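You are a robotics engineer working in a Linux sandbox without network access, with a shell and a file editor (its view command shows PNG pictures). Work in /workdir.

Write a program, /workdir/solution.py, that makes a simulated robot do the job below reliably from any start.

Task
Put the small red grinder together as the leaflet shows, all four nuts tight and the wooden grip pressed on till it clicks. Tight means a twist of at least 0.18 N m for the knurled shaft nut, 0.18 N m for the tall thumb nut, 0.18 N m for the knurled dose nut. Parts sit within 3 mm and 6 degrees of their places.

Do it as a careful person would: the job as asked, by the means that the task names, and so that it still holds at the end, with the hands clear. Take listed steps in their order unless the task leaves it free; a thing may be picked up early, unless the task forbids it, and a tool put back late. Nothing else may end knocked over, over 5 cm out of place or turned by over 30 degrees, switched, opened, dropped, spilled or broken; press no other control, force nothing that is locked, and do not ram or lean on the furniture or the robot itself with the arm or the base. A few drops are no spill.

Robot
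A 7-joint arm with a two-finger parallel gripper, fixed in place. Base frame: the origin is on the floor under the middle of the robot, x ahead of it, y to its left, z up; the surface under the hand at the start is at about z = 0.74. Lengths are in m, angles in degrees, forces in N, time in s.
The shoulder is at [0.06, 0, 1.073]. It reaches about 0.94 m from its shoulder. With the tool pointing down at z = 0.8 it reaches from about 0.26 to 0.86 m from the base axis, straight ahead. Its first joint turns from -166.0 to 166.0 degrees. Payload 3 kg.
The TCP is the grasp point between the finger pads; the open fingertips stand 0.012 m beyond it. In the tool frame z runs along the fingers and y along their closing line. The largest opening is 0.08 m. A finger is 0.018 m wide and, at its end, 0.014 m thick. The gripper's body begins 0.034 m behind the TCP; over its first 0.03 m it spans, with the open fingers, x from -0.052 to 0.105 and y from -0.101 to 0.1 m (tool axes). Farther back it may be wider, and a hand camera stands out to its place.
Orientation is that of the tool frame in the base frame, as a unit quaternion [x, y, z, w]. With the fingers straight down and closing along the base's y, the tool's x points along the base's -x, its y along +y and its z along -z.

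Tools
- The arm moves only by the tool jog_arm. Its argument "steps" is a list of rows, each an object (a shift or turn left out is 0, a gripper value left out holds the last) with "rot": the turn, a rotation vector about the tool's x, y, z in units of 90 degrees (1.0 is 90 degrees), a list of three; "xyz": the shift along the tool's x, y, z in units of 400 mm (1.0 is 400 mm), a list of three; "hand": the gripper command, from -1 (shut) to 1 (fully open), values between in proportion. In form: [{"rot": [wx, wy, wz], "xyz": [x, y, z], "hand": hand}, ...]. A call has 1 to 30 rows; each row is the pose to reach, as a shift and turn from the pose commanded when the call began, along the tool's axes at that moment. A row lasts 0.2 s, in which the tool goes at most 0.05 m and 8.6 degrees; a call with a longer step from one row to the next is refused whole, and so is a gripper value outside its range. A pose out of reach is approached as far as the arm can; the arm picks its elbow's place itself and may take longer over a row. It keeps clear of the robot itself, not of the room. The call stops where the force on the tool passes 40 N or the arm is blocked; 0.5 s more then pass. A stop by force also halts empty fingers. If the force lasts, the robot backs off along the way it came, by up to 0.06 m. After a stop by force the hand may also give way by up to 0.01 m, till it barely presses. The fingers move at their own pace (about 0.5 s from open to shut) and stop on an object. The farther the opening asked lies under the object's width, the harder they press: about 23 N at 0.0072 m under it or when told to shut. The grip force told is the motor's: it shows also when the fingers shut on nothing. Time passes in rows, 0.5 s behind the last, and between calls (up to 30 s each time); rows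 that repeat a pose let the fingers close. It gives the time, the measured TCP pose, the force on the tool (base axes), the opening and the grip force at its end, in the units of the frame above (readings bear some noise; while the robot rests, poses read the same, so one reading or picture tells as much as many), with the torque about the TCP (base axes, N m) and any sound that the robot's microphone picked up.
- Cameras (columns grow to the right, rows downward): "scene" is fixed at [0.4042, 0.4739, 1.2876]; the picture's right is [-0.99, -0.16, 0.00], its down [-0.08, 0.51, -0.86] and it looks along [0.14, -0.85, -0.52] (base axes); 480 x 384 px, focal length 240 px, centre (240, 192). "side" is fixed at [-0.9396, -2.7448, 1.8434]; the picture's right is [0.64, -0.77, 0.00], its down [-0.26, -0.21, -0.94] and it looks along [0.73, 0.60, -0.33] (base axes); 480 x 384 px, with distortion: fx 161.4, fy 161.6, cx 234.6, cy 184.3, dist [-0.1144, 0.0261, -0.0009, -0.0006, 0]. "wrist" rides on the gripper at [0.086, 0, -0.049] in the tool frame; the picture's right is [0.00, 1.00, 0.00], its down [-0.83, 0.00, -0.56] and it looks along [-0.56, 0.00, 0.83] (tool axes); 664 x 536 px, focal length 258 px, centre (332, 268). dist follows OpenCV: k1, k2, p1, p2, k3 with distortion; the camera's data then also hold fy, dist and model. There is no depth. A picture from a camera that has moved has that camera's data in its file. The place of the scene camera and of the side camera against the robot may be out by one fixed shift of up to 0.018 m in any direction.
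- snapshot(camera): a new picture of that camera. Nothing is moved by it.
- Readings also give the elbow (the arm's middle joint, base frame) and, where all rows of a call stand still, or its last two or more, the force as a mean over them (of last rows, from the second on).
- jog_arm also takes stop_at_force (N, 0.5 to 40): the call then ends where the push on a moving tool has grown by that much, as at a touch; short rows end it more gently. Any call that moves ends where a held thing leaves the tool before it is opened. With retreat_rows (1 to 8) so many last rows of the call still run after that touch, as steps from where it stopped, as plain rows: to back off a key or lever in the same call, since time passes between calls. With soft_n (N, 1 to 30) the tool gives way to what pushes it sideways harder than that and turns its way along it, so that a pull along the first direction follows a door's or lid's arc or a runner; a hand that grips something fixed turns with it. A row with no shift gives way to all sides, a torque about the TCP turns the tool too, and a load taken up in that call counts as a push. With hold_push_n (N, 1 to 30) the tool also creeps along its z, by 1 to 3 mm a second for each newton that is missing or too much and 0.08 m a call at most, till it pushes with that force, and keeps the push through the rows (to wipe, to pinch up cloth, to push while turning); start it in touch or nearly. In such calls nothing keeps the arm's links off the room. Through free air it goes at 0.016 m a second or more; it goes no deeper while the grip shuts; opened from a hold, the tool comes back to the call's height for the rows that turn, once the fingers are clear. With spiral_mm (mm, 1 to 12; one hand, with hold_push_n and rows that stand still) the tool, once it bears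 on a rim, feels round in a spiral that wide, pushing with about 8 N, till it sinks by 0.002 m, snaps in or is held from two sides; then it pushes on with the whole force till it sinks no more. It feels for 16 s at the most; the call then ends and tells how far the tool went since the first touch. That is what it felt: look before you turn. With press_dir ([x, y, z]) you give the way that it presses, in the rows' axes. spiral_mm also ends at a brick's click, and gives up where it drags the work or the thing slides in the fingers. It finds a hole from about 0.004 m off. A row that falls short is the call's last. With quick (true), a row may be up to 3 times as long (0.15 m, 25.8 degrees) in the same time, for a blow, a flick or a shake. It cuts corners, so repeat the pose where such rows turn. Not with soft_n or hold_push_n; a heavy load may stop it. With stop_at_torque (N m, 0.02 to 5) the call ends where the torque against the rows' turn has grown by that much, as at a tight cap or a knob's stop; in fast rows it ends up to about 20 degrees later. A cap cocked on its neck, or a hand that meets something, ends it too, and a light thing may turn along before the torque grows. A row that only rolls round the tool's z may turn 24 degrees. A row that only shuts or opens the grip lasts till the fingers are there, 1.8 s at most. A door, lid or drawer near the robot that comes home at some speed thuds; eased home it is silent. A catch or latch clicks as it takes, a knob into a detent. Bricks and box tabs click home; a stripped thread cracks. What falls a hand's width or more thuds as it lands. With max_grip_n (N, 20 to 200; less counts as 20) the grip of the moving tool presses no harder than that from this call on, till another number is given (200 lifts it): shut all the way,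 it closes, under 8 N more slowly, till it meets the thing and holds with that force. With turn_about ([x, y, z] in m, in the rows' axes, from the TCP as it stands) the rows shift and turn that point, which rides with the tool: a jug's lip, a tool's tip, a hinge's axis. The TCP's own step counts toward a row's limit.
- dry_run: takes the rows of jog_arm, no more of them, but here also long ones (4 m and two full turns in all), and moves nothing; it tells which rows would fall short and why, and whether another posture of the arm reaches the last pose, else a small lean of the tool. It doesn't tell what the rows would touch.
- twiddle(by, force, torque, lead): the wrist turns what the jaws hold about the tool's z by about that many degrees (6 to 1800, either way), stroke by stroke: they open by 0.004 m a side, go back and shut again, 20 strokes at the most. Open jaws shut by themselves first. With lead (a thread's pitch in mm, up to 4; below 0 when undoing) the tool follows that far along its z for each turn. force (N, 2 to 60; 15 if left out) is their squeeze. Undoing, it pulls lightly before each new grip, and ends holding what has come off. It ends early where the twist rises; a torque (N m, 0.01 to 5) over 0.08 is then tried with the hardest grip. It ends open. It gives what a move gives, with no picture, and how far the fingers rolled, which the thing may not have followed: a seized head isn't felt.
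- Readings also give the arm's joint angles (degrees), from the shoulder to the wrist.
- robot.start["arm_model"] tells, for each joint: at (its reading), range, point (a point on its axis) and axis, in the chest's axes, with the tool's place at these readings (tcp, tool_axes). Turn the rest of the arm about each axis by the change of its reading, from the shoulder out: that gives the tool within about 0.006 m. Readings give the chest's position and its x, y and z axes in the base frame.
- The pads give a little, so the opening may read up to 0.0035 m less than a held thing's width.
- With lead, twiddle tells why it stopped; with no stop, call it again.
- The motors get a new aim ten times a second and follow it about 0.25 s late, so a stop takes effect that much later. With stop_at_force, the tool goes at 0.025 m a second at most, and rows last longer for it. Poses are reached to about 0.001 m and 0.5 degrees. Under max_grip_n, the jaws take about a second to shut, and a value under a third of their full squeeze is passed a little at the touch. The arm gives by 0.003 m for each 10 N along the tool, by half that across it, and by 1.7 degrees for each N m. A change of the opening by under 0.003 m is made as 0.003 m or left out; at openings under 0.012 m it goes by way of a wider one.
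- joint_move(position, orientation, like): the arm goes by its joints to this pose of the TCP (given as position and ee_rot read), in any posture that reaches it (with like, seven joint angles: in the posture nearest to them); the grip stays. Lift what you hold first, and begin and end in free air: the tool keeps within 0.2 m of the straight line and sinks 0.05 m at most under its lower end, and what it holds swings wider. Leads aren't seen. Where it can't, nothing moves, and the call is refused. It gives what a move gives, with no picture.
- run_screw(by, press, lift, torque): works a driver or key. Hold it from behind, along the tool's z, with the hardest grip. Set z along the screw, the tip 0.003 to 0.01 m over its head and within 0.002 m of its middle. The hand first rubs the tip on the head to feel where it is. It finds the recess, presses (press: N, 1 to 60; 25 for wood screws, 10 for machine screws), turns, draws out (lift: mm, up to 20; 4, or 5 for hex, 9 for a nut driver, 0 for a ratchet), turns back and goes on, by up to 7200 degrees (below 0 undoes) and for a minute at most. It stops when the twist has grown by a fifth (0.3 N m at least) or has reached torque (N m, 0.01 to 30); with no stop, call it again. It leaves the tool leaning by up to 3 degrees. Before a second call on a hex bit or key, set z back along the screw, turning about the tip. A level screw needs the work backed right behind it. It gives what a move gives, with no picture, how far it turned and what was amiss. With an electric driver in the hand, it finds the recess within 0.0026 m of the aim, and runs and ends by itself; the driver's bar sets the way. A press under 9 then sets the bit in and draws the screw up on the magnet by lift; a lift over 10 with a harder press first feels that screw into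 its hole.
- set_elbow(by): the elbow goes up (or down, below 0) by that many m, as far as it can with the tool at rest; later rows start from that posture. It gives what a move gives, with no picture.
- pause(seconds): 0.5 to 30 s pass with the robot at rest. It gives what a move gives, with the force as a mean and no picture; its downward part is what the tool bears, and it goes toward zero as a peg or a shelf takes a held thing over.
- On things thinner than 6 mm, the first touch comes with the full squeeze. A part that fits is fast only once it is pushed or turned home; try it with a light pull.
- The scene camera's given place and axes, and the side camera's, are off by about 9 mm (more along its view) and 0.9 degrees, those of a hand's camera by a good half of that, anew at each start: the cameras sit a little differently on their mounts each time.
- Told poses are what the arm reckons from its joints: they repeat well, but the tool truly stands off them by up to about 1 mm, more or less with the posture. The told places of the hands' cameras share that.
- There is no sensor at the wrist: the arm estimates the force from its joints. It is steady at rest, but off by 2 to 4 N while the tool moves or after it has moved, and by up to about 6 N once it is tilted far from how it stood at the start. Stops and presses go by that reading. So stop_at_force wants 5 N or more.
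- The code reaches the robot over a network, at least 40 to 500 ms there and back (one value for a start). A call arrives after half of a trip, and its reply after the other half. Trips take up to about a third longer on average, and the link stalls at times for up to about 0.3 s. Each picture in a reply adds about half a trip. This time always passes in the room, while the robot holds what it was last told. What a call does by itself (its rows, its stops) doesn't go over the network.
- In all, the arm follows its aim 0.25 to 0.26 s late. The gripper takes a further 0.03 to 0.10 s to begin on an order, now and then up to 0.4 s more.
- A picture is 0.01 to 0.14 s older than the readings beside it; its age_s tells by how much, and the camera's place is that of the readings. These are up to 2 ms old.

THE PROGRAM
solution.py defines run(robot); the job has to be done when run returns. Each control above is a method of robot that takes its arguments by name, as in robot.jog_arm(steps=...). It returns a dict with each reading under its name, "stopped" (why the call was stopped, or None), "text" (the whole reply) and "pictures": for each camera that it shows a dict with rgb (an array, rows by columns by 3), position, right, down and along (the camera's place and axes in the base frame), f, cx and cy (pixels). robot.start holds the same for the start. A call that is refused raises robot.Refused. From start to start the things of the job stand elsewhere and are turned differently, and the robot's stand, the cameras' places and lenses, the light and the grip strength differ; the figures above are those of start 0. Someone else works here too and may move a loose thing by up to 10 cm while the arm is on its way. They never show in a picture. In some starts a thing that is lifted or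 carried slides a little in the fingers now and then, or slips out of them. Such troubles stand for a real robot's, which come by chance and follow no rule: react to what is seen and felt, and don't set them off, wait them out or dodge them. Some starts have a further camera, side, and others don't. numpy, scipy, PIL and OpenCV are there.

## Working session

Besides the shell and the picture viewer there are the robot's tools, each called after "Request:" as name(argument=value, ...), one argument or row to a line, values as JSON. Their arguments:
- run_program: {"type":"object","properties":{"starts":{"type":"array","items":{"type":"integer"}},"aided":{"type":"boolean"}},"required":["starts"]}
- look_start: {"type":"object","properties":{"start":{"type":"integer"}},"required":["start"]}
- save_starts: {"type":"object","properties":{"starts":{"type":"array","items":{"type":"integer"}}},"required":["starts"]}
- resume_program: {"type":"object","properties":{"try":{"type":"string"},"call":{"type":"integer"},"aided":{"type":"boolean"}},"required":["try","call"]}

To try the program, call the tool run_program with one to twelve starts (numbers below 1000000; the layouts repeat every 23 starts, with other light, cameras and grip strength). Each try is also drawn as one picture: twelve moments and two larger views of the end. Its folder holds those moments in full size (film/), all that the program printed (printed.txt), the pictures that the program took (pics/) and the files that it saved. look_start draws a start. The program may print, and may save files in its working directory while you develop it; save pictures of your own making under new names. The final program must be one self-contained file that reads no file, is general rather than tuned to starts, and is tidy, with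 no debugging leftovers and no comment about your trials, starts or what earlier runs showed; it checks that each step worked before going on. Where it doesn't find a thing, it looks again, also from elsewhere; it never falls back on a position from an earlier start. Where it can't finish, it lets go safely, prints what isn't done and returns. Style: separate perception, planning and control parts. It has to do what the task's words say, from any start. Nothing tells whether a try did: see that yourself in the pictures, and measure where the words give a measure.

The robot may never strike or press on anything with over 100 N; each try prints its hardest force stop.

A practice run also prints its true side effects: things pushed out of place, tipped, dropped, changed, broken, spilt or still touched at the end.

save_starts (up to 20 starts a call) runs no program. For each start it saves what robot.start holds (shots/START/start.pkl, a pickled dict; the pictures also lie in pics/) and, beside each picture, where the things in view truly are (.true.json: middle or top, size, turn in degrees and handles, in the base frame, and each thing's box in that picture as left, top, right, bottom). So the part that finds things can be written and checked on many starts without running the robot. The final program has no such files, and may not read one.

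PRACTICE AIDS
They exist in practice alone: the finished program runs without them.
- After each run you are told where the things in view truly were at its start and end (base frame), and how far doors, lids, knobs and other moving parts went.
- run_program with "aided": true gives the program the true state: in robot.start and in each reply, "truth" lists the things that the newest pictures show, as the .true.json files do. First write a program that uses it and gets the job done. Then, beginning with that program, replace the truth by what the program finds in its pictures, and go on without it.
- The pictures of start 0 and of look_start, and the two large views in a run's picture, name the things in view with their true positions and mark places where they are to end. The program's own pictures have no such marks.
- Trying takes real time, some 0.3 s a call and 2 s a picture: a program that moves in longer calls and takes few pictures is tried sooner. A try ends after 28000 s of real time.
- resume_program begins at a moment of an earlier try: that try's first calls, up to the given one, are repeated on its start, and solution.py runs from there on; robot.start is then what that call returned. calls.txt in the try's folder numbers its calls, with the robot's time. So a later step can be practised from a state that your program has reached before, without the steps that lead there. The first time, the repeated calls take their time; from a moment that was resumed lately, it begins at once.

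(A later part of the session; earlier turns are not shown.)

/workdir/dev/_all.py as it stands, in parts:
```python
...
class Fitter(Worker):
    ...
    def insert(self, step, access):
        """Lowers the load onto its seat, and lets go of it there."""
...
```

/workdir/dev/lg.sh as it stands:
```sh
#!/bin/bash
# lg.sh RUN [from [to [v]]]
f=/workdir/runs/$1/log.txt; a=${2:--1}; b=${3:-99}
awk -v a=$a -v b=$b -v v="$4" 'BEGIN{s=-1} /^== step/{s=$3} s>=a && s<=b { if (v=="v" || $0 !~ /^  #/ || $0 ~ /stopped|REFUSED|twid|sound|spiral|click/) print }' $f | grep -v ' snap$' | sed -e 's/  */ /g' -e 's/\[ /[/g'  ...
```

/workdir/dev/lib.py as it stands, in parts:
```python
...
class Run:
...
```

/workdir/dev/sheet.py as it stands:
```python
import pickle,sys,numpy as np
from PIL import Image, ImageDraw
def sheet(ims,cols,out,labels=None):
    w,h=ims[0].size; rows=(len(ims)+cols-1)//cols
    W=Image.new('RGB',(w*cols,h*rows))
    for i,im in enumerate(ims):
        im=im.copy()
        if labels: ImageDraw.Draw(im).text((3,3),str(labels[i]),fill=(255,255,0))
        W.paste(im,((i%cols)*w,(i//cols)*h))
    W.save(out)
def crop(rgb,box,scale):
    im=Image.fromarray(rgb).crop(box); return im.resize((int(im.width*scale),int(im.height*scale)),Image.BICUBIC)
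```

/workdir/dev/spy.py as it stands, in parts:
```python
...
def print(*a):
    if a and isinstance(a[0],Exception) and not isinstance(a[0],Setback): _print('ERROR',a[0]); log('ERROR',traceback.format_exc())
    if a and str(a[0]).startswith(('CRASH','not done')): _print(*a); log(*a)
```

```bash
cd /workdir && cat src/f_plan.py
```

```text
def surface(shape, step):
    points = shape.skin(step)
    return np.float32(points[shape.distance(points) > -0.1 * step])


@functools.lru_cache(maxsize=None)
def finger_points(opening):
    return surface(Shape(*finger_blocks(opening, opening)), 4 * MM)


def placed(poses, points):
    """The points as each of the poses places them; x, y and z come first."""
    poses = np.float32(poses).transpose(1, 0, 2)[:3]
    return poses[..., :3] @ np.float32(points.T) + poses[..., 3:]


HAND_POINTS = surface(HAND, 11 * MM)
HAND_CORNERS = np.vstack([solid.hull() for solid in HAND.solids])
# Margins in mm, from the least that will do, and the cost of having none wider.
FINGER_MARGINS = ((1, 3.0), (2, 1.5), (3.5, 0.5), (6, 0.0))
HAND_MARGINS = ((3.5, 3.0), (7, 1.0), (13, 0.0))
PLAYS = ((6.5, 0.0), (4.5, 0.5), (2.8, 1.5))


class Relief:
    """The tops and undersides of things, or of what they have above some height, over a square of level cells."""

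    def __init__(self, things, middle, reach, cell, above=0.0):
        self.low = np.float32(middle[:2]) - reach
        self.cell = cell
        self.size = int(2 * reach / cell)
        layers = np.full((2, self.size ** 2), -9, np.float32)
        for thing in things:
            if (np.abs(thing.low + thing.high - 2 * middle) < thing.high - thing.low + 2 * reach)[:2].all():
                points = placed(thing.pose[None], thing.shape.skin(1.3 * cell))[:, 0]
                points = points[:, points[2] > above]
                for layer, sign in zip(layers, (1, -1)):
                    np.maximum.at(layer, self.cells(points), sign * points[2])
        layers = layers.reshape(2, self.size, self.size)
        layers[:, [0, -1]] = layers[:, :, [0, -1]] = -9
        self.layers = [cv2.morphologyEx(layer, cv2.MORPH_CLOSE, np.ones((3, 3))) for layer in layers]
        self.grown = {}

    def cells(self, points):
        row, column = (np.clip((points[axis] - self.low[axis]) / self.cell, 0, self.size - 1).astype(np.int32)
                       for axis in (0, 1))
        return row * self.size + column

    def layer(self, index, margin):
        """The tops (0) or the negated undersides (1), grown by a margin in mm."""
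        if (index, margin) not in self.grown:
            grow = cv2.dilate if margin > 0 else cv2.erode
            disc = cv2.getStructuringElement(cv2.MORPH_ELLIPSE, (2 * round(abs(margin) * MM / self.cell) + 1,) * 2)
            layer = grow(self.layers[index], disc) + np.float32(margin * MM)
            layer[[0, -1]] = layer[:, [0, -1]] = -9
            self.grown[index, margin] = layer.ravel()
        return self.grown[index, margin]

    def crowding(self, points, margins, way=()):
        """The cost, for each set of points, of leaving by the corners of a way and then straight up."""
        costs = np.zeros(points.shape[1])
        stops = [np.zeros(3)] + [start + share * (end - start) for start, end in zip([np.zeros(3), *way], way)
                                 for share in (0.1, 0.25, 0.5, 0.75, 1)]
        for stop in stops:
            moved = points + np.float32(np.atleast_2d(stop)).T[..., None]
            cells, here = self.cells(moved), np.full(len(costs), np.inf)
            for margin, cost in margins:
                clear = moved[2] > self.layer(0, margin)[cells]
                if stop is not stops[-1]:
                    clear |= -moved[2] > self.layer(1, margin)[cells]
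                here[clear.all(axis=1)] = cost
            costs = np.maximum(costs, here)
        return costs

    def clears(self, points, margin, way=()):
        return self.crowding(points, [(margin, 0.0)], way) == 0

    def covers(self, points):
        """Whether something hangs or lies over any of the points."""
        undersides = -self.layer(1, -1.5)[self.cells(points)]
        return ((undersides > points[2] + 4 * MM) & (undersides < 8)).any()


class Room:
    """What the arm has to keep clear of: things, and a level floor."""

    def __init__(self, things, floor=TABLE):
        self.things = list(things)
        self.floor = floor
        self.reliefs = {}

    def without(self, thing):
        return Room([other for other in self.things if other is not thing], self.floor)

    def whole(self):
        return Relief(self.things, np.zeros(3), 1.2, 4 * MM)

    def astray(self):
        return Relief([thing for thing in self.things if thing.loose], np.zeros(3), 1.2, 8 * MM)

    def headroom(self, points):
        """How far each set of points may sink and stay well above things, wherever a loose one may have been put."""
        tops = np.maximum(self.whole.layer(0, 20)[self.whole.cells(points)],
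                          self.astray.layer(0, 120)[self.astray.cells(points)] - 105 * MM)
        return (points[2] - np.maximum(tops, self.floor + 35 * MM)).min(axis=1)

    def about(self, point):
        key = tuple(np.round(point[:2] / 0.05))
        if key not in self.reliefs:
            self.reliefs[key] = Relief(self.things, np.r_[key, 0] * 0.05, 0.26, MM)
        return self.reliefs[key]

    def heights(self, points):
        return points[2].min(axis=-1) - self.floor

    def crowding(self, balls):
        """The cost, for each set of the arm's balls, of being so near to things."""
        gaps = balls[..., 2].min(axis=1) - self.floor
        for thing in self.things:
            near = ((balls > thing.low - 80 * MM) & (balls < thing.high + 80 * MM)).all(axis=2)
            if near.any():
                np.minimum.at(gaps, np.nonzero(near)[0], thing.shape.distance(apply(inverse(thing.pose), balls[near])))
        return np.where(gaps > 53 * MM, 6 * np.maximum(0, (82 * MM - gaps) / (27 * MM)) ** 2, np.inf)


class Grasps:
    """Poses of the tool in a thing's frame. A row holds one grasp and those that the thing's symmetry makes of it."""

    def __init__(self, kind, grasps):
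        poses, self.widths, self.costs = map(np.array, zip(*grasps))
        count = kind.folds or 36
        turns = np.array([frame(rotation=turn(Z * 2 * np.pi * index / count)) for index in range(count)])
        self.poses = turns @ poses[:, None]


def leaning(lean):
    """The tool's rotation when it points down, but for a lean about its closing line that raises the camera."""
    return turn(Y * lean) @ np.diag([-1.0, 1, -1])


def pinches(kind, hold, lean, heights, backs):
    """The grasps of one hold with the tool leaning so far about the fingers' closing line."""
    rotation = leaning(lean)
    yaws = np.arange(0, 360 / kind.folds, 360 / hold.turns) * DEG if kind.folds else [0.0]
    touched = np.array(list(itertools.product((-3.5 * MM, 3.5 * MM), np.array([-1, 1]) * (hold.width / 2 - MM), [hold.span.mean()])))
    for (rank, height), place, back in itertools.product(heights, hold.places, backs if lean else [0]):
        pose = frame(np.r_[place, height] + back * np.sign(lean) * X - PAD_MIDDLE * rotation[:, 2], rotation)
        line = apply(inverse(pose), np.r_[place, 0] + np.linspace(*hold.span, 100)[:, None] * Z)
        contact = np.mean(np.abs(line[:, ::2] - [0, PAD_MIDDLE]).max(axis=1) < 8.5 * MM) * np.ptp(hold.span)
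        cost = hold.cost + 0.4 * rank + back / (6 * MM) + 2 * max(0.0, 1 - contact / (9 * MM))
        for turned in (frame(rotation=turn(Z * yaw)) for yaw in yaws if contact > min(4 * MM, 0.9 * np.ptp(hold.span))):
            if (kind.shape.distance(apply(turned, np.r_[place, 0] + touched)).max() < 2 * MM
                    and kind.shape.distance(apply(turned @ pose, finger_points(hold.width + 2 * MM))).min() > 0.2 * MM):
                yield turned @ pose, hold.width, cost


@functools.lru_cache(maxsize=None)
def fitting_grasps(kind):
    """Every pinch across the thing's axis by which it can be fitted."""
    leans = np.r_[0:45:5, 45:141 if kind.rolls else 61:7.5] * DEG
    grasps = []
    for hold, lean in itertools.product(kind.holds, np.r_[leans, -leans[1:]]):
        lowest = hold.floor + 1.8 * MM + 8.6 * MM * np.cos(lean) + 9 * MM * abs(np.sin(lean))
        grasps += pinches(kind, hold, lean, enumerate(np.unique(np.maximum(hold.heights, lowest))), hold.backs)
    return Grasps(kind, grasps)


@functools.lru_cache(maxsize=None)
def stretching_grasps(kind):
    """Finely graded pinches with the fingertips, for a thing at the very end of the arm's reach."""
    hold = kind.holds[0]
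    heights = list(enumerate(hold.heights[-1] + np.array([0, 1.5]) * MM))
    return Grasps(kind, [grasp for lean in np.arange(0, 40, 0.75) * DEG
                         for grasp in pinches(kind, hold, lean, heights, np.array([0, 2, 4]) * MM)])


@functools.lru_cache(maxsize=None)
def turning_grasps(kind):
    """Pinches across the thing's axis from every side, its underside too."""
    grasps = []
    for hold, lean in itertools.product([*kind.holds, *kind.spare_holds], np.arange(-174, 181, 6) * DEG):
        heights = [(0, hold.span.mean()), *enumerate(hold.heights, 1), *enumerate(hold.span.sum() - hold.heights, 1)]
        grasps += pinches(kind, hold, lean, heights, (0, 4 * MM)[:1 + (hold.width > 8 * MM)])
    return Grasps(kind, grasps)


@functools.lru_cache(maxsize=None)
def slanting_grasps(kind):
    """Pinches of a lying thing by its ends or corners: good enough to shift it, but not to fit it."""
    skin, grasps = kind.shape.skin(MM), []
    skin = skin[np.abs(skin[:, 0]) < 3 * MM]
    for slant, height, lean, back in itertools.product(
            np.arange(-70, 71, 10) * DEG, np.linspace(0.2, 0.8, 5) * kind.shape.high[2],
            np.arange(-40, 41, 10) * DEG, np.array([0, 3.5]) * MM):
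        flat = turn(X * slant) @ np.array([-Y, Z, -X]).T
        strip = (skin - height * Z) @ flat
        strip = strip[np.abs(strip[:, 0]) < 9 * MM]
        if not len(strip):
            continue
        ends = np.array([strip[side * strip[:, 1] > (side * strip[:, 1]).max() - 0.4 * MM].mean(axis=0) for side in (-1, 1)])
        width, skew = round(np.ptp(strip[:, 1]) / (2 * MM)) * 2 * MM, np.abs(ends[:, 0]).max()
        if skew < 5.5 * MM:
            pose = frame(height * Z + flat @ [0, ends[:, 1].mean(), -back], flat @ turn(Y * lean)) @ frame(-PAD_MIDDLE * Z)
            if kind.shape.distance(apply(pose, finger_points(width + 4 * MM))).min() > 0.2 * MM:
                grasps.append((pose, width, (skew + back) / (3 * MM)))
    return Grasps(kind, grasps)


def releases(kind, grasp):
    """The rotations at which a thing so gripped may be let go over the table, and the cost of how it will then lie."""
    leans = np.arange(-180, 180, 6)
    rotations = np.array([leaning(lean * DEG) for lean in leans]) @ grasp[:3, :3].T
    rests = kind.tips_to(rotations)
    costs = (rests + np.roll(rests, 1) + np.roll(rests, -1)) / (12 * DEG) + tilt(rotations) / (6 * DEG)
    return [(rotation, cost) for lean, rotation, cost in zip(leans, rotations, costs) if -55 < lean < 75]


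class Access(NamedTuple):
    """How the hand gets at a thing: its way out when open, and its way out when it holds the thing."""
    cost: float
    thing: Thing
    grasp: np.ndarray
    joints: np.ndarray
    width: float
    opening: float
    open_way: tuple
    held_way: tuple


class Site:
    """The ways to get at a thing at one pose among others, worked out as they are asked for.

    For a place where the thing is to be put, held_way says how it gets there; it goes ahead of the hand.
    """

    def __init__(self, chain, others, thing, grasps, held_way=None, cost=0.0):
        self.chain = chain
        self.others = others
        self.thing = thing
        self.grasps = grasps
        self.held_way = held_way
        self.tools = thing.pose @ grasps.poses
        lean = np.pi - tilt(self.tools)
        lowest = self.tools[..., 2, 3] + (self.tools[..., 2, :3] @ HAND_CORNERS.T).min(axis=-1) - others.floor
        self.costs = np.where((lean < 75 * DEG) & chain.spans(self.tools), cost + (lean / (30 * DEG)) ** 2, np.inf)
        self.costs += np.where(lowest > 3.5 * MM, np.maximum(0, 1 - lowest / (10 * MM)), np.inf)
        if held_way:
            self.costs[(self.tools[..., :3, 3] - thing.middle) @ held_way[-1] < 0] = np.inf
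        self.accesses = {}

    def own(self):
        """The thing's own relief. One that is held may have slid against the fingertips, which does not hinder them."""
        pose = self.thing.pose if self.held_way is None else shifted(self.thing.pose, -2.5 * MM * Z)
        return Relief([Thing(self.thing.kind, pose)], self.thing.middle, self.thing.shape.span + 20 * MM, MM)

    def lifts(self):
        """The ways by which the thing itself can leave its place, and their costs."""
        if self.held_way is not None:
            return [(self.held_way, 0.0)]
        points = placed(self.thing.pose[None], self.thing.shape.skin(2 * MM))
        near, rise, low = self.others.about(self.thing.middle), 4 * MM * Z, self.thing.low[2]
        if 12 * MM < low - TABLE < 30 * MM:  # it may lie on the grinder's base, under the doser
            near = Relief(self.others.things, self.thing.middle, self.thing.shape.span + 60 * MM, MM, low + 10 * MM)
        ways = [(rise, rise + 45 * MM * level(angle)) for angle in np.arange(0, 360, 30) * DEG]
        return [((), 0.0)] * (not near.covers(points)) + [(way, 1.5) for way in ways if near.clears(points, -1.5, way)[0]]

    def passes(self, points, margin, way):
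        """Whether each set of points gets past the thing itself: by a straight way, if there is one, and then up."""
        free = self.own.clears(points + np.float32(way[0]).T[..., None] if way else points, margin)
        for share in (0, 0.15, 0.35, 0.6) if way else ():
            local = apply(inverse(self.thing.pose), points.transpose(1, 2, 0) + share * way[0][:, None])
            near = np.linalg.norm(local - self.thing.shape.middle, axis=2) < self.thing.shape.span + margin * MM
            free[np.nonzero(near)[0][self.thing.shape.distance(local[near]) < 0.6 * margin * MM]] = False
        return free

    def best(self, rows):
        """For each row of grasps, the cheapest access or None."""
        fresh = [row for row in rows if row not in self.accesses]
        self.accesses.update(dict.fromkeys(fresh))
        for width in np.unique(self.grasps.widths[fresh]):
            wanted = np.isin(np.arange(len(self.costs)), fresh) & (self.grasps.widths == width)
            chosen = np.argwhere(np.isfinite(self.costs) & wanted[:, None])
            for some in batches(len(chosen), 150):
                for (row, _), access in zip(chosen[some], self.assess(tuple(chosen[some].T), width)):
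                    if access.cost < (self.accesses[row].cost if self.accesses[row] else np.inf):
                        self.accesses[row] = access
        return [self.accesses[row] for row in rows]

    def postures(self, tools):
        """The arm's postures for the tool's poses, and their costs. The elbow swings aside if the forearm needs room."""
        joints, slack = self.chain.solve(tools)
< truncated lines 298-413 >
..., grasps):
        """Sites on a spare spot, with the thing turned every way in which it can rest."""
        spot = self.spare_spot(others, thing)
        rests = [(0, 0.0), (90, 0.0), (102, 0.5), (115, 1.5)] if thing.kind.rolls else [(0, 0.0)]
        return [Site(self.chain, others, Thing(thing.kind, frame(spot, turn(Z * yaw * DEG)) @ thing.kind.resting(rest)),
                     grasps, (), cost)
                for rest, cost in rests for yaw in (range(0, 360, 45) if rest or thing.kind.folds else [0])]

    def tipped_places(self, others, thing, grasps):
        """Sites on or just over a spare spot for a thing that is held one way; the more upright it ends, the cheaper."""
        spot, sites = self.spare_spot(others, thing), []
        for (rotation, cost), drop, yaw in itertools.product(
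                releases(thing.kind, grasps.poses[0, 0]), (0, 5 * MM, 10 * MM, 16 * MM), range(0, 360, 45)):
            pose = frame(spot + drop * Z, turn(Z * yaw * DEG)) @ thing.kind.grounded(rotation)
            sites.append(Site(self.chain, others, Thing(thing.kind, pose), grasps, (), 3 + drop / (4 * MM) + cost))
        return sites

    def picks(self, others, thing, grasps):
        """The sites at which the thing can be picked up. Grasps like those that have failed there cost more."""
        sites = [Site(self.chain, others, version, grasps) for version in thing.versions()]
        for site, tool in itertools.product(sites, self.shunned):
            if np.linalg.norm(tool[:3, 3] - thing.middle) < thing.shape.span + 10 * MM:
                site.costs += 3 * np.exp(-((site.tools - tool)[..., :3, :3] ** 2).sum(axis=(2, 3)) / 0.4)
        return sites

    def placing(self, sites):
        """The best access at any of the sites, for a thing that is already held."""
        best = None
        for site in sorted(sites, key=lambda site: site.costs.min()):
            if site.costs.min() < (best.cost if best else np.inf):
                best = min(filter(None, [best, *site.best([0])]), key=lambda access: access.cost, default=None)
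        return best

    def transfer(self, room, thing, step, body):
        """The next move that brings the thing to the step's seat, and whether it ends there.

        If it cannot go there at once, it is put down elsewhere to be gripped anew, or a neighbour is put aside.
        """
        others, grasps = room.without(thing), fitting_grasps(thing.kind)
        picks, seats = self.picks(others, thing, grasps), self.seats(others, step, body, grasps)
        direct = pair(picks, seats)
        if direct and direct.cost < 11:
            return direct, True
        move = self.freeing(room, thing, grasps) or self.detour(others, picks, seats, direct.cost + 3 if direct else np.inf)
        if not move and not (direct and direct.cost < 16) and tilt(thing.pose) > 10 * DEG:
            move = self.righting(others, thing)
        if not move and not direct:
            move = self.clearing(room, thing)
            self.barred += [] if move else [(thing.kind, self.spare_spot(others, thing))]
        return (move, False) if move else (direct, True)

    def detour(self, others, picks, seats, limit):
        """The best move to a spare place from which the thing can go on to its seat."""
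        best, thing, grasps = None, picks[0].thing, picks[0].grasps
        for place in self.spare_places(others, thing, grasps):
            first = pair(picks, [place], limit)
            if first:
                settled = Thing(thing.kind, thing.kind.settled(place.thing.pose))
                second = pair(self.picks(others, settled, grasps), seats, min(limit - first.cost, 11))
                if second:
                    best, limit = first, 0.85 * (first.cost + second.cost)
        return best

    def righting(self, others, thing):
        """A move that turns a fallen thing as far toward upright as the hand can, and lets it tip the rest of the way."""
        grasps, picks, best = turning_grasps(thing.kind), [], None
        for site in self.picks(others, thing, grasps):
            rows = np.flatnonzero(np.isfinite(site.costs.min(axis=1)))
            picks += [(grasps.costs[row] + pick.cost, pick) for row, pick in zip(rows, site.best(rows)) if pick]
        picks.sort(key=lambda entry: entry[0] + min(cost for _, cost in releases(thing.kind, entry[1].grasp)))
        for cost, pick in picks[:12]:
            place = self.placing(self.tipped_places(others, thing, Grasps(thing.kind, [(pick.grasp, pick.width, 0.0)])))
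            if place and tilt(place.thing.pose) < max(tilt(thing.pose) - 30 * DEG, 10 * DEG):
                best = min(filter(None, [best, Transfer(cost + place.cost, pick, place)]), key=lambda move: move.cost)
        return best

    def makeshifts(self, thing):
        """Sets of pinches that will do to shift a thing as it lies."""
        small_and_lying = thing.lying and thing.shape.span < 40 * MM
        far = np.linalg.norm(thing.middle - self.chain.shoulder) > 0.8
        return [grasps(thing.kind) for grasps, apt in
                ((slanting_grasps, small_and_lying), (turning_grasps, True), (stretching_grasps, far)) if apt]

    def clearing(self, room, thing):
        """A move that takes a thing from a tight corner into the open as it lies, by any pinch that will hold."""
        others, best = room.without(thing), None
        spot, choices = self.spare_spot(others, thing), self.makeshifts(thing)
        rests = [frame(spot, turn(Z * yaw * DEG)) @ thing.kind.grounded(thing.pose[:3, :3]) for yaw in range(0, 360, 45)]
        for grasps in choices:
            places = [Site(self.chain, others, Thing(thing.kind, rest), grasps, ()) for rest in rests]
            best = pair(self.picks(others, thing, grasps), places, best.cost if best else np.inf) or best
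        return best or next(filter(None, (self.freeing(room, thing, grasps, 16) for grasps in choices)), None)

    def aside(self, room, thing, grasps, limit=np.inf):
        others = room.without(thing)
        return pair(self.picks(others, thing, grasps), self.spare_places(others, thing, grasps), limit)

    def freeing(self, room, thing, grasps, limit=12):
        """A move that takes away a loose neighbour that is in the way."""
        points, effort = thing.points(), self.effort(room.things, thing, grasps, limit)
        gaps = {other: other.shape.distance(apply(inverse(other.pose), points)).min() - (other.high[2] - TABLE)
                for other in room.things if other.loose and other is not thing}
        near = [other for other in sorted(gaps, key=gaps.get) if gaps[other] < 0.06]
        for gone in [[other] for other in near] + [near] * (len(near) > 1):
            if self.effort([other for other in room.things if other not in gone], thing, grasps, limit) < effort - 2:
                for other in gone:
                    move = self.aside(room, other, fitting_grasps(other.kind), 12)
                    if move:
                        return move
        return None

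    def effort(self, things, thing, grasps=None, limit=12):
        """The least cost of getting at the thing among the others, up to a limit."""
        sites = self.picks(Room(things).without(thing), thing, grasps or fitting_grasps(thing.kind))
        there_and_back = pair(sites, sites, 2 * limit)
        return there_and_back.pick.cost if there_and_back else limit

    def walled_in(self, room, thing, earlier, body):
        """Whether the thing will be harder to get at, or beyond reach, once the parts of the earlier steps are fitted."""
        fixed = [other for other in room.things if not other.loose]
        built = fixed + [Thing(step.kind, body @ step.seat) for step in earlier]
        later = self.effort(built, thing)
        return (later > 4 and later > self.effort(fixed, thing) + 1.5
                or later > 10 and all(self.effort(built, thing, grasps) > 10 for grasps in self.makeshifts(thing)))

    def vantage(self, room, joints, mount, points, distance, earlier=(), leans=(34, 22, 46, 10, 58)):
        """A tool pose and posture from which the camera sees the points, from another side than the earlier views."""
        target = points.mean(axis=0)
        choices = list(itertools.product((1, 1.2, 1.45, 1.8), range(len(leans)), np.arange(0, 360, 20) * DEG))
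        cameras = np.array([gaze(target, scale * distance, azimuth, leans[rank] * DEG) for scale, rank, azimuth in choices])
        tools = cameras @ inverse(mount.true)
        postures, slack = self.chain.solve(tools)
        moving = placed(tools, np.vstack([HAND_POINTS, finger_points(0.08)]))
        costs = (np.array([3 * (scale - 1) + 0.25 * rank for scale, rank, _ in choices])
                 + self.chain.strain(postures, slack) + 0.2 * np.abs(postures - joints).max(axis=1)
                 + 3 * room.crowding(self.chain.links(postures)))
        costs[~room.whole.clears(moving, 24) | (moving[2].min(axis=1) < max(room.floor, TABLE + 0.1) + 20 * MM)] = np.inf
        for view in earlier:
            angle = np.arccos(np.clip(cameras[:, :3, 2] @ unit(target - view.camera[:3, 3]), -1, 1))
            costs += 4 * np.maximum(0, 1 - angle / (55 * DEG))
        screens = [(thing.shape, thing.pose) for thing in room.things if thing.high[2] > points[:, 2].min() + 20 * MM]
        best, limit = None, np.inf
        for index in np.argsort(costs):
            if costs[index] >= limit:
                break
            cost = costs[index] + 6 * screened(points, cameras[index, :3, 3], screens).mean()
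            if cost < limit:
                best, limit = (tools[index], postures[index]), cost - 0.2
        return best

    def stance(self, room, strokes, opening):
        """Of some strokes (lists of tool poses), the one with the most room and ease, with its first posture."""
        tools = np.vstack(strokes)
        postures, slack = self.chain.solve(tools)
        near = room.about(tools[0, :3, 3])
        costs = (self.chain.strain(postures, slack) + room.crowding(self.chain.links(postures))
                 + near.crowding(placed(tools, HAND_POINTS), HAND_MARGINS)
                 + near.crowding(placed(tools, finger_points(opening)), FINGER_MARGINS)).reshape(len(strokes), -1).sum(axis=1)
        if costs.min() == np.inf:
            return None
        return strokes[costs.argmin()], postures[costs.argmin() * len(strokes[0])]

    def swing(self, room, first, last, moving, margin, lowest):
        """The tool's poses as the joints go from one posture to another; None if things or a least height are in the way."""
        postures = np.linspace(first, last, 2 + int(np.abs(last - first).max() / (1.5 * DEG)))
        arc = self.chain.forward(postures)[0]
        points = placed(arc, moving)
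        free = points[2].min() > lowest and room.whole.clears(points, margin).all()
        return arc if free and room.crowding(self.chain.links(postures)).max() < 1.5 + 30 / margin ** 2 else None

    def climb(self, room, tool, joints, height, moving):
        """The poses by which the tool gets up to a height, and the posture there.

        It rises straight as far as that is easy for the arm, and then at a slant toward easier reach.
        """
        rise = max(0.0, height - tool[2, 3])
        straight = np.array([shifted(tool, share * rise * Z) for share in np.linspace(0, 1, 2 + int(rise / 0.025))])
        postures, slack = self.chain.solve(straight, joints)
        easy = (slack > np.clip(slack[0] - DEG, 0, 6 * DEG)) & (postures[:, 3] < 158 * DEG)
        top = np.argmin(np.r_[easy[1:], False])
        if top == len(straight) - 1:
            return straight[top:], postures[top]
        outward = (tool[:3, 3] - self.chain.shoulder) * [1, 1, 0]
        easier = heading(outward) + np.pi * (np.linalg.norm(outward) > 0.5)
        further, ends = self.chain.solve(np.array([
            shifted(straight[-1], shift * level(easier + side * DEG))
            for shift in (0.03, 0.06, 0.1, 0.16, 0.24) for side in (0, 30, -30, 60, -60)]), postures[top])
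        for posture in further[self.chain.ease(further, ends) > 6 * DEG]:
            arc = self.swing(room, postures[top], posture, moving, 4, room.floor)
            if arc is not None:
                return np.vstack([straight[top:top + 1], arc[1:]]), posture
        top = np.argmin(np.r_[(slack[1:] >= 0) & (postures[1:, 3] < 173 * DEG), False])
        return straight[top:top + 1], postures[top]

    def skim(self, room, postures, moving, ends):
        """The tool's poses for the postures, lowered as far as things, the arm and the heights of the two ends allow."""
        arc = self.chain.forward(postures)[0]
        most = np.maximum(0, room.headroom(placed(arc, moving)))
        most[[0, -1]] = np.minimum(most[[0, -1]], arc[[0, -1], 2, 3] - ends)
        drops, easy = np.zeros(len(arc)), np.ones(len(arc), bool)
        for share in (0.25, 0.5, 0.75, 1):
            joints, slack = self.chain.solve(np.array([shifted(pose, -share * drop * Z) for pose, drop in zip(arc, most)]), postures)
            easy &= self.chain.strain(joints, slack) + room.crowding(self.chain.links(joints)) < 4
            easy &= (self.chain.ease(joints, slack) > 5 * DEG) & (joints[:, 5] > 10 * DEG)
            drops[easy] = share * most[easy]
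        along = np.cumsum([0] + [max(shift, 0.2 * swing) for shift, swing in map(apart, arc, arc[1:])])
        drops = (drops + 1.2 * np.maximum(0, np.abs(along - along[:, None]) - 15 * MM)).min(axis=1)
        return np.array([shifted(pose, -max(0.0, drop) * Z) for pose, drop in zip(arc, drops)])

    def route(self, room, start, joints, goal, goal_joints, carried, low):
        """Legs of tool poses from start to goal: up, across as the joints swing, and down.

        carried are the points of the fingers and of what they hold, in the tool's frame. On the way across they
        stay above all that is loose, since it may have been moved. A low way spares what slips a deep fall.
        """
        moving = np.vstack([HAND_POINTS, carried])
        lowest = max(room.floor, TABLE + 0.1) + 15 * MM
        for height in np.arange(min(start[2, 3], goal[2, 3]), TABLE + 0.6, 0.02):
            if all(placed(tool[None], moving)[2].min() + max(0.0, height - tool[2, 3]) > lowest for tool in (start, goal)):
                rising, first = self.climb(room, start, joints, height, moving)
                sinking, last = self.climb(room, goal, goal_joints, height, moving)
                arc = self.swing(room, first, last, moving, 16, lowest)
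                if arc is not None:
                    if low:
                        ends = [tool[2, 3] if len(way) == 1 else way[-1][2, 3] for tool, way in ((start, rising), (goal, sinking))]
                        arc = self.skim(room, np.linspace(first, last, len(arc)), moving, ends)
                    way = np.vstack([rising[:-1], arc, sinking[:-1][::-1]])
                    return [way[:1], way[1:], goal[None]]
        return None
```

```bash
cd /workdir && W=420 dev/lg.sh 029_start151 11 11 v | tail -32; python3 - <<'E'
import sys; sys.path.insert(0,'dev')
from lib import *
r=Run('029_start151')
for n in (604,605,606):
    print(n, r.t['replies'][n-1] if isinstance(r.t['replies'],list) else r.t['replies'].get(n))
E
```

```text
 #573 [1] h41 t1688 [55.4 434.1 149.7] l0 F[-1.4 -3. 0.3] o40.6 g0 q[37 21 -26 122 15 39 -39]
 #574 [16] t1692 [14.1 439.7 136.4] l15 F[-2.2 -2.6 3.8] o40.6 g0 q[41 33 -34 109 42 54 52]
 #575 set_[0.01] t1694 [13.9 439.7 136.8] l15 F[-0.8 -2.1 -1.1] o40.6 g0 q[31 30 -23 110 34 51 56]
 #576 [16, 8] t1698 [14.3 440. 57.2] l15 F[-0.3 -2.2 1.9] o40.6 g0 q[28 38 -19 108 40 45 52]
 confirm dose nut True s1.21 n3 d[-0. 0. 0.1] r[-0.1 0.1 0.] TRUTH off[-0.2 0.5 0.2] tilt0 yaw206
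 #579 [1] t1701 [14.3 439.4 48.5] l15 F[-0.8 -2. 1.5] o40.6 g0 q[28 40 -19 107 39 44 52]
 #580 [9, 6.0] t1703 [13.8 440. 21.8] l15 F[-1. -2.8 0.5] o40.6 g0 q[27 43 -17 106 41 43 51]
 #581 [1] h0 t1705 [13.6 440. 22.1] l15 F[-1. -2.6 0.7] o26.9 g42 q[27 43 -17 106 41 43 51]
 grip dose nut s0.74 n412 o26.9 d[-0.2 -0.1 -0.2] r[-0. 0. -0.] TRUTH off[0. 0.1 0.] tilt0 yaw206
 #584 [7, 12] t1709 [13.4 439.4 46.6] l15 F[-1.2 -2.1 -0.7] o26.9 g42 q[28 40 -18 107 39 44 52]
 #585 [24] t1715 [111.5 -0.9 217.4] l15 F[-0.8 -2.6 0.5] o26.9 g42 q[55 -2 6 136 -1 60 -4]
 #586 [1] t1716 [111.5 -1. 190.5] l15 F[-3.1 -1.9 3.8] o26.9 g42 q[54 1 6 138 -2 56 -3]
 track s0.78 
 #589 [1] t1719 [110.8 -0.6 183.5] l15 F[-2.3 -1.3 0.] o26.9 g42 q[54 2 6 138 -2 56 -3]
 #590 [5, 6] t1721 [111.1 -0.2 175.6] l15 F[-2.8 -1.6 1.4] o26.9 g42 q[54 3 6 138 -2 54 -3] stopped in row 5 (force)
 #591 [1] h41 t1722 [111.1 -0.2 175.6] l15 F[-2.7 -1.9 1.2] o40.8 g0 q[54 3 6 138 -2 54 -3]
 #592 [8, 12] t1725 [110.8 -0.4 205.4] l15 F[0.1 -1.6 -0.7] o40.8 g0 q[54 0 6 137 -2 59 -4]
 #593 [4] t1727 [113.4 -1.7 238.1] l0 F[-2.3 0.1 1.1] o40.8 g0 q[55 -12 6 147 2 44 -21]
 #596 [15] t1733 [104.5 12.2 236.1] l13 F[-1.6 -1.3 0.2] o40.8 g0 q[61 -7 -6 141 12 54 -132]
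 inspect dose nut s0.78 d[0.5 0.1 0.3] r[0.1 -0.4 -0.] TRUTH off[-0.9 0.3 -0.3] tilt0 yaw-19
 #599 [1] h40 t1736 [104.6 12.2 236.1] l13 F[-1.7 -1.4 0.2] o40.8 g0 q[61 -7 -6 141 12 54 -132]
 #600 [16] t1741 [111.9 -0.2 219.9] l0 F[-1.2 -0.9 3.] o40.8 g0 q[52 -9 8 148 2 42 -16]
 #601 [1] t1742 [111.5 0.1 199.7] l0 F[-2.5 -0.5 1.8] o40.8 g0 q[52 -7 8 148 2 39 -16]
 #602 [7, 6.0] t1744 [112. -0.3 174.7] l0 F[-0.5 -1.5 2.1] o40.8 g0 q[52 -4 9 150 1 34 -16]
 #603 twid[1800, 20, 0.3, np.float64(1.25)] t1808 [111.7 -0.2 170.5] l0 F[-1.8 -1.6 0.5] o42.2 g0 q[31 -3 29 149 2 34 94] fingers rolled: 1010.0 strokes: 7
 #604 twid[1800, 20, 0.3, np.float64(1.25)] t1869 [112. 0.1 166.5] l1 F[-2.9 -2.1 1.4] o42.2 g0 q[29 -2 31 149 2 34 94] fingers rolled: 900.0 strokes: 6
 #605 twid[1800, 20, 0.3, np.float64(1.25)] t1900 [120.6 -2.2 166.8] l1 F[-2.5 -2.6 0.9] o59.7 g0 q[33 -4 28 151 2 33 -58] stopped: the force on the tool passed its limit at 64 N (the readings are from after the stop); the commanded pose is now the measured one fingers rolled: 234.0 strokes: 3
 #606 twid[1800, 20, 0.3, np.float64(1.25)] t1959 [111.7 0.1 167.4] l1 F[-1.9 -1.9 -0.3] o41.8 g0 q[31 -2 30 149 2 34 -12] fingers rolled: 398.0 strokes: 8 stopped: the twist at the wrist rose to the torque asked for
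 #607 [9, 12] t1961 [112. -0. 203.4] l1 F[-1.5 -1. -0.5] o41.8 g0 q[32 -8 29 148 6 40 -15]
 #608 [5] t1964 [114.9 -2.3 230.7] l0 F[-1.8 -1.5 -0.9] o41.8 g0 q[35 -12 25 148 8 44 -45]
 #611 [15] t1969 [101.1 8.4 229.4] l12 F[-1.9 -1.6 -1.5] o41.8 g0 q[42 -4 15 138 10 57 -150]
 inspect dose nut s0.76 d[0.4 -0.1 -0.4] r[-0.2 0.4 0.] TRUTH off[-0.9 0.4 0.4] tilt0 yaw-14
604 (604, 'twiddle', {'by': 1800, 'force': 20, 'torque': 0.3, 'lead': np.float64(1.25)}, {'stopped': None, 'text': 'time: 1869.2\nposition: [0.2775, 0.3769, 0.9065]\nee_rot: [0.306, 0.952, -0.006, -0.003]\nforce: [-2.9, -2.1, 1.4]\nmean force: [-2.7, -1.81, 1.06]\nft_torque: [0.22, -0.17, -0.09]\nopening: 0.0422\ngrasp_force: 0.0\njoint angles: [28.9, -2.3, 31.4, 149.0, 2.5, 33.7, 93.7]\nelbow: [0.09, 0.065, 1.3919]\nchest position: [0.0001, -0.0, 1.0731]\nchest axes: [[1.0, 0.0, 0.0], [0.0, 1.0, 0.0], [0.0, 0.0, 1.0]]\nfingers rolled: 900.0\nstrokes: 6', 'time': 1869.2, 'position': [0.2775, 0.3769, 0.9065], 'ee_rot': [0.306, 0.952, -0.006, -0.003], 'force': [-2.9, -2.1, 1.4], 'mean force': [-2.7, -1.81, 1.06], 'ft_torque': [0.22, -0.17, -0.09], 'opening': 0.0422, 'grasp_force': 0.0, 'joint angles': [28.9, -2.3, 31.4, 149.0, 2.5, 33.7, 93.7], 'elbow': [0.09, 0.065, 1.3919], 'chest position': [0.0001, -0.0, 1.0731], 'chest axes': [[1.0, 0.0, 0.0], [0.0, 1.0, 0.0], [0.0, 0.0, 1.0]], 'fingers rolled': 900.0, 'strokes': 6, 'truth': [{'name': 'burr carrier', 'centre': [0.356, 0.456, 0.892], 'size': [0.052, 0.054, 0.015], 'yaw': -46.0, 'tilt': 0, 'foot_top_z': [0.885, 0.9]}, {'name': 'burr ring', 'centre': [0.358, 0.456, 0.897], 'size': [0.05, 0.05, 0.009], 'yaw': 26.0, 'tilt': 0, 'foot_top_z': [0.893, 0.902]}, {'name': 'burr housing', 'centre': [0.357, 0.457, 0.912], 'size': [0.128, 0.072, 0.05], 'yaw': -45.0, 'tilt':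 0, 'foot_top_z': [0.887, 0.937]}, {'name': 'amber hopper', 'centre': [0.407, 0.588, 0.789], 'size': [0.11, 0.11, 0.098], 'yaw': -175.0, 'tilt': 0, 'foot_top_z': [0.74, 0.838]}, {'name': 'finger guard', 'centre': [0.259, 0.735, 0.778], 'size': [0.06, 0.06, 0.075], 'yaw': -107.0, 'tilt': 0, 'foot_top_z': [0.74, 0.815]}, {'name': 'large hopper lid', 'centre': [0.485, 0.384, 0.755], 'size': [0.112, 0.112, 0.03], 'yaw': 56.0, 'tilt': 0, 'foot_top_z': [0.74, 0.77]}, {'name': 'doser star', 'centre': [0.278, 0.377, 0.85], 'size': [0.074, 0.066, 0.02], 'yaw': 75.0, 'tilt': 0, 'foot_top_z': [0.84, 0.86]}, {'name': 'dose plate', 'centre': [0.278, 0.377, 0.867], 'size': [0.058, 0.058, 0.014], 'yaw': 94.0, 'tilt': 0, 'foot_top_z': [0.86, 0.874]}, {'name': 'doser sweeper', 'centre': [0.278, 0.377, 0.88], 'size': [0.068, 0.022, 0.012], 'yaw': -45.0, 'tilt': 0, 'foot_top_z': [0.874, 0.886]}, {'name': 'doser glass', 'centre': [0.684, 0.227, 0.779], 'size': [0.086, 0.082, 0.078], 'yaw': 48.0, 'tilt': 0, 'foot_top_z': [0.74, 0.818]}, {'name': 'small doser lid', 'centre': [0.528, 0.059, 0.755], 'size': [0.088, 0.088, 0.03], 'yaw': 31.0, 'tilt': 0, 'foot_top_z': [0.74, 0.77]}, {'name': 'grounds tray', 'centre': [0.311, 0.211, 0.748], 'size': [0.1, 0.116, 0.016], 'yaw': -49.0, 'tilt': 0, 'foot_top_z': [0.74, 0.756]}, {'name': 'knurled shaft nut', 'centre': [0.357, 0.456, 0.909], 'size': [0.03, 0.03, 0.014], 'yaw': 88.0, 'tilt': 0, 'foot_top_z': [0.902, 0.916]}, {'name': 'tall thumb nut', 'centre': [0.319, 0.494, 0.932], 'size': [0.026, 0.026, 0.038], 'yaw': 78.0, 'tilt': 0, 'foot_top_z': [0.913, 0.951]}, {'name': 'tall thumb nut', 'centre': [0.395, 0.418, 0.932], 'size': [0.026, 0.026, 0.038], 'yaw': -13.0, 'tilt': 0, 'foot_top_z': [0.913, 0.951]}, {'name': 'knurled dose nut', 'centre': [0.278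, 0.377, 0.896], 'size': [0.028, 0.028, 0.018], 'yaw': -175.0, 'tilt': 0, 'foot_top_z': [0.887, 0.905]}], 'pictures': {}})
605 (605, 'twiddle', {'by': 1800, 'force': 20, 'torque': 0.3, 'lead': np.float64(1.25)}, {'stopped': 'the force on the tool passed its limit at 64 N (the readings are from after the stop); the commanded pose is now the measured one', 'text': 'time: 1899.6\nposition: [0.2698, 0.3724, 0.9068]\nee_rot: [0.854, -0.52, 0.007, 0.004]\nforce: [-2.5, -2.6, 0.9]\nft_torque: [0.16, -0.24, -0.06]\nopening: 0.0597\ngrasp_force: 0.1\njoint angles: [32.9, -3.7, 28.3, 150.6, 1.8, 33.2, -57.8]\nelbow: [0.0822, 0.0612, 1.393]\nchest position: [0.0002, -0.0, 1.0731]\nchest axes: [[1.0, -0.0001, 0.0], [0.0001, 1.0, 0.0001], [0.0, -0.0001, 1.0]]\nstops so far: 1, the hardest at 64 N\nstopped: the force on the tool passed its limit at 64 N (the readings are from after the stop); the commanded pose is now the measured one\nfingers rolled: 234.0\nstrokes: 3', 'time': 1899.6, 'position': [0.2698, 0.3724, 0.9068], 'ee_rot': [0.854, -0.52, 0.007, 0.004], 'force': [-2.5, -2.6, 0.9], 'ft_torque': [0.16, -0.24, -0.06], 'opening': 0.0597, 'grasp_force': 0.1, 'joint angles': [32.9, -3.7, 28.3, 150.6, 1.8, 33.2, -57.8], 'elbow': [0.0822, 0.0612, 1.393], 'chest position': [0.0002, -0.0, 1.0731], 'chest axes': [[1.0, -0.0001, 0.0], [0.0001, 1.0, 0.0001], [0.0, -0.0001, 1.0]], 'stops so far': '1, the hardest at 64 N', 'fingers rolled': 234.0, 'strokes': 3, 'truth': [{'name': 'burr carrier', 'centre': [0.356, 0.456, 0.892], 'size': [0.052, 0.054, 0.015], 'yaw': -46.0, 'tilt': 0, 'foot_top_z': [0.885, 0.9]}, {'name': 'burr ring', 'centre': [0.358, 0.456, 0.897], 'size': [0.05, 0.05, 0.009], 'yaw': 26.0, 'tilt': 0, 'foot_top_z': [0.893, 0.902]}, {'name': 'burr housing', 'centre': [0.357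, 0.457, 0.912], 'size': [0.128, 0.072, 0.05], 'yaw': -45.0, 'tilt': 0, 'foot_top_z': [0.887, 0.937]}, {'name': 'amber hopper', 'centre': [0.407, 0.588, 0.789], 'size': [0.11, 0.11, 0.098], 'yaw': -175.0, 'tilt': 0, 'foot_top_z': [0.74, 0.838]}, {'name': 'finger guard', 'centre': [0.259, 0.735, 0.778], 'size': [0.06, 0.06, 0.075], 'yaw': -107.0, 'tilt': 0, 'foot_top_z': [0.74, 0.815]}, {'name': 'large hopper lid', 'centre': [0.485, 0.384, 0.755], 'size': [0.112, 0.112, 0.03], 'yaw': 56.0, 'tilt': 0, 'foot_top_z': [0.74, 0.77]}, {'name': 'doser star', 'centre': [0.278, 0.377, 0.85], 'size': [0.074, 0.066, 0.02], 'yaw': 75.0, 'tilt': 0, 'foot_top_z': [0.84, 0.86]}, {'name': 'dose plate', 'centre': [0.278, 0.377, 0.867], 'size': [0.058, 0.058, 0.014], 'yaw': 94.0, 'tilt': 0, 'foot_top_z': [0.86, 0.874]}, {'name': 'doser sweeper', 'centre': [0.278, 0.377, 0.88], 'size': [0.068, 0.022, 0.012], 'yaw': -45.0, 'tilt': 0, 'foot_top_z': [0.874, 0.886]}, {'name': 'doser glass', 'centre': [0.684, 0.227, 0.779], 'size': [0.086, 0.082, 0.078], 'yaw': 48.0, 'tilt': 0, 'foot_top_z': [0.74, 0.818]}, {'name': 'small doser lid', 'centre': [0.528, 0.059, 0.755], 'size': [0.088, 0.088, 0.03], 'yaw': 31.0, 'tilt': 0, 'foot_top_z': [0.74, 0.77]}, {'name': 'grounds tray', 'centre': [0.311, 0.211, 0.748], 'size': [0.1, 0.116, 0.016], 'yaw': -49.0, 'tilt': 0, 'foot_top_z': [0.74, 0.756]}, {'name': 'knurled shaft nut', 'centre': [0.357, 0.456, 0.909], 'size': [0.03, 0.03, 0.014], 'yaw': 88.0, 'tilt': 0, 'foot_top_z': [0.902, 0.916]}, {'name': 'tall thumb nut', 'centre': [0.319, 0.494, 0.932], 'size': [0.026, 0.026, 0.038], 'yaw': 78.0, 'tilt': 0, 'foot_top_z': [0.913, 0.951]}, {'name': 'tall thumb nut', 'centre': [0.395, 0.418, 0.932], 'size': [0.026, 0.026, 0.038], 'yaw': -13.0, 'tilt': 0, 'foot_top_z':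 [0.913, 0.951]}, {'name': 'knurled dose nut', 'centre': [0.278, 0.377, 0.895], 'size': [0.028, 0.028, 0.018], 'yaw': -55.0, 'tilt': 0, 'foot_top_z': [0.886, 0.904]}], 'pictures': {}})
606 (606, 'twiddle', {'by': 1800, 'force': 20, 'torque': 0.3, 'lead': np.float64(1.25)}, {'stopped': 'the twist at the wrist rose to the torque asked for', 'text': 'time: 1958.7\nposition: [0.2777, 0.3771, 0.9074]\nee_rot: [-0.581, 0.814, -0.005, -0.008]\nforce: [-1.9, -1.9, -0.3]\nmean force: [-1.98, -1.72, -0.15]\nft_torque: [0.29, -0.03, -0.03]\nopening: 0.0418\ngrasp_force: 0.1\njoint angles: [30.7, -2.3, 29.6, 148.7, 1.6, 34.4, -12.2]\nelbow: [0.0898, 0.0649, 1.392]\nchest position: [0.0001, -0.0, 1.0731]\nchest axes: [[1.0, 0.0, 0.0], [0.0, 1.0, 0.0], [0.0, 0.0, 1.0]]\nstops so far: 1, the hardest at 64 N\nfingers rolled: 398.0\nstrokes: 8\nstopped: the twist at the wrist rose to the torque asked for', 'time': 1958.7, 'position': [0.2777, 0.3771, 0.9074], 'ee_rot': [-0.581, 0.814, -0.005, -0.008], 'force': [-1.9, -1.9, -0.3], 'mean force': [-1.98, -1.72, -0.15], 'ft_torque': [0.29, -0.03, -0.03], 'opening': 0.0418, 'grasp_force': 0.1, 'joint angles': [30.7, -2.3, 29.6, 148.7, 1.6, 34.4, -12.2], 'elbow': [0.0898, 0.0649, 1.392], 'chest position': [0.0001, -0.0, 1.0731], 'chest axes': [[1.0, 0.0, 0.0], [0.0, 1.0, 0.0], [0.0, 0.0, 1.0]], 'stops so far': '1, the hardest at 64 N', 'fingers rolled': 398.0, 'strokes': 8, 'truth': [{'name': 'burr carrier', 'centre': [0.356, 0.456, 0.892], 'size': [0.052, 0.054, 0.015], 'yaw': -46.0, 'tilt': 0, 'foot_top_z': [0.885, 0.9]}, {'name': 'burr ring', 'centre': [0.358, 0.456, 0.897], 'size': [0.05, 0.05, 0.009], 'yaw': 26.0, 'tilt': 0, 'foot_top_z': [0.893, 0.902]}, {'name': 'burr housing', 'centre': [0.357, 0.457, 0.912], 'size': [0.128, 0.072, 0.05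], 'yaw': -45.0, 'tilt': 0, 'foot_top_z': [0.887, 0.937]}, {'name': 'amber hopper', 'centre': [0.407, 0.588, 0.789], 'size': [0.11, 0.11, 0.098], 'yaw': -175.0, 'tilt': 0, 'foot_top_z': [0.74, 0.838]}, {'name': 'finger guard', 'centre': [0.259, 0.735, 0.778], 'size': [0.06, 0.06, 0.075], 'yaw': -107.0, 'tilt': 0, 'foot_top_z': [0.74, 0.815]}, {'name': 'large hopper lid', 'centre': [0.485, 0.384, 0.755], 'size': [0.112, 0.112, 0.03], 'yaw': 56.0, 'tilt': 0, 'foot_top_z': [0.74, 0.77]}, {'name': 'doser star', 'centre': [0.278, 0.377, 0.85], 'size': [0.074, 0.066, 0.02], 'yaw': 75.0, 'tilt': 0, 'foot_top_z': [0.84, 0.86]}, {'name': 'dose plate', 'centre': [0.278, 0.377, 0.867], 'size': [0.058, 0.058, 0.014], 'yaw': 94.0, 'tilt': 0, 'foot_top_z': [0.86, 0.874]}, {'name': 'doser sweeper', 'centre': [0.278, 0.377, 0.88], 'size': [0.068, 0.022, 0.012], 'yaw': -45.0, 'tilt': 0, 'foot_top_z': [0.874, 0.886]}, {'name': 'doser glass', 'centre': [0.684, 0.227, 0.779], 'size': [0.086, 0.082, 0.078], 'yaw': 48.0, 'tilt': 0, 'foot_top_z': [0.74, 0.818]}, {'name': 'small doser lid', 'centre': [0.528, 0.059, 0.755], 'size': [0.088, 0.088, 0.03], 'yaw': 31.0, 'tilt': 0, 'foot_top_z': [0.74, 0.77]}, {'name': 'grounds tray', 'centre': [0.311, 0.211, 0.748], 'size': [0.1, 0.116, 0.016], 'yaw': -49.0, 'tilt': 0, 'foot_top_z': [0.74, 0.756]}, {'name': 'knurled shaft nut', 'centre': [0.357, 0.456, 0.909], 'size': [0.03, 0.03, 0.014], 'yaw': 88.0, 'tilt': 0, 'foot_top_z': [0.902, 0.916]}, {'name': 'tall thumb nut', 'centre': [0.319, 0.494, 0.932], 'size': [0.026, 0.026, 0.038], 'yaw': 78.0, 'tilt': 0, 'foot_top_z': [0.913, 0.951]}, {'name': 'tall thumb nut', 'centre': [0.395, 0.418, 0.932], 'size': [0.026, 0.026, 0.038], 'yaw': -13.0, 'tilt': 0, 'foot_top_z': [0.913, 0.951]}, {'name': 'knurled dose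 nut', 'centre': [0.278, 0.377, 0.895], 'size': [0.028, 0.028, 0.018], 'yaw': -59.0, 'tilt': 0, 'foot_top_z': [0.886, 0.904]}], 'pictures': {}})
```

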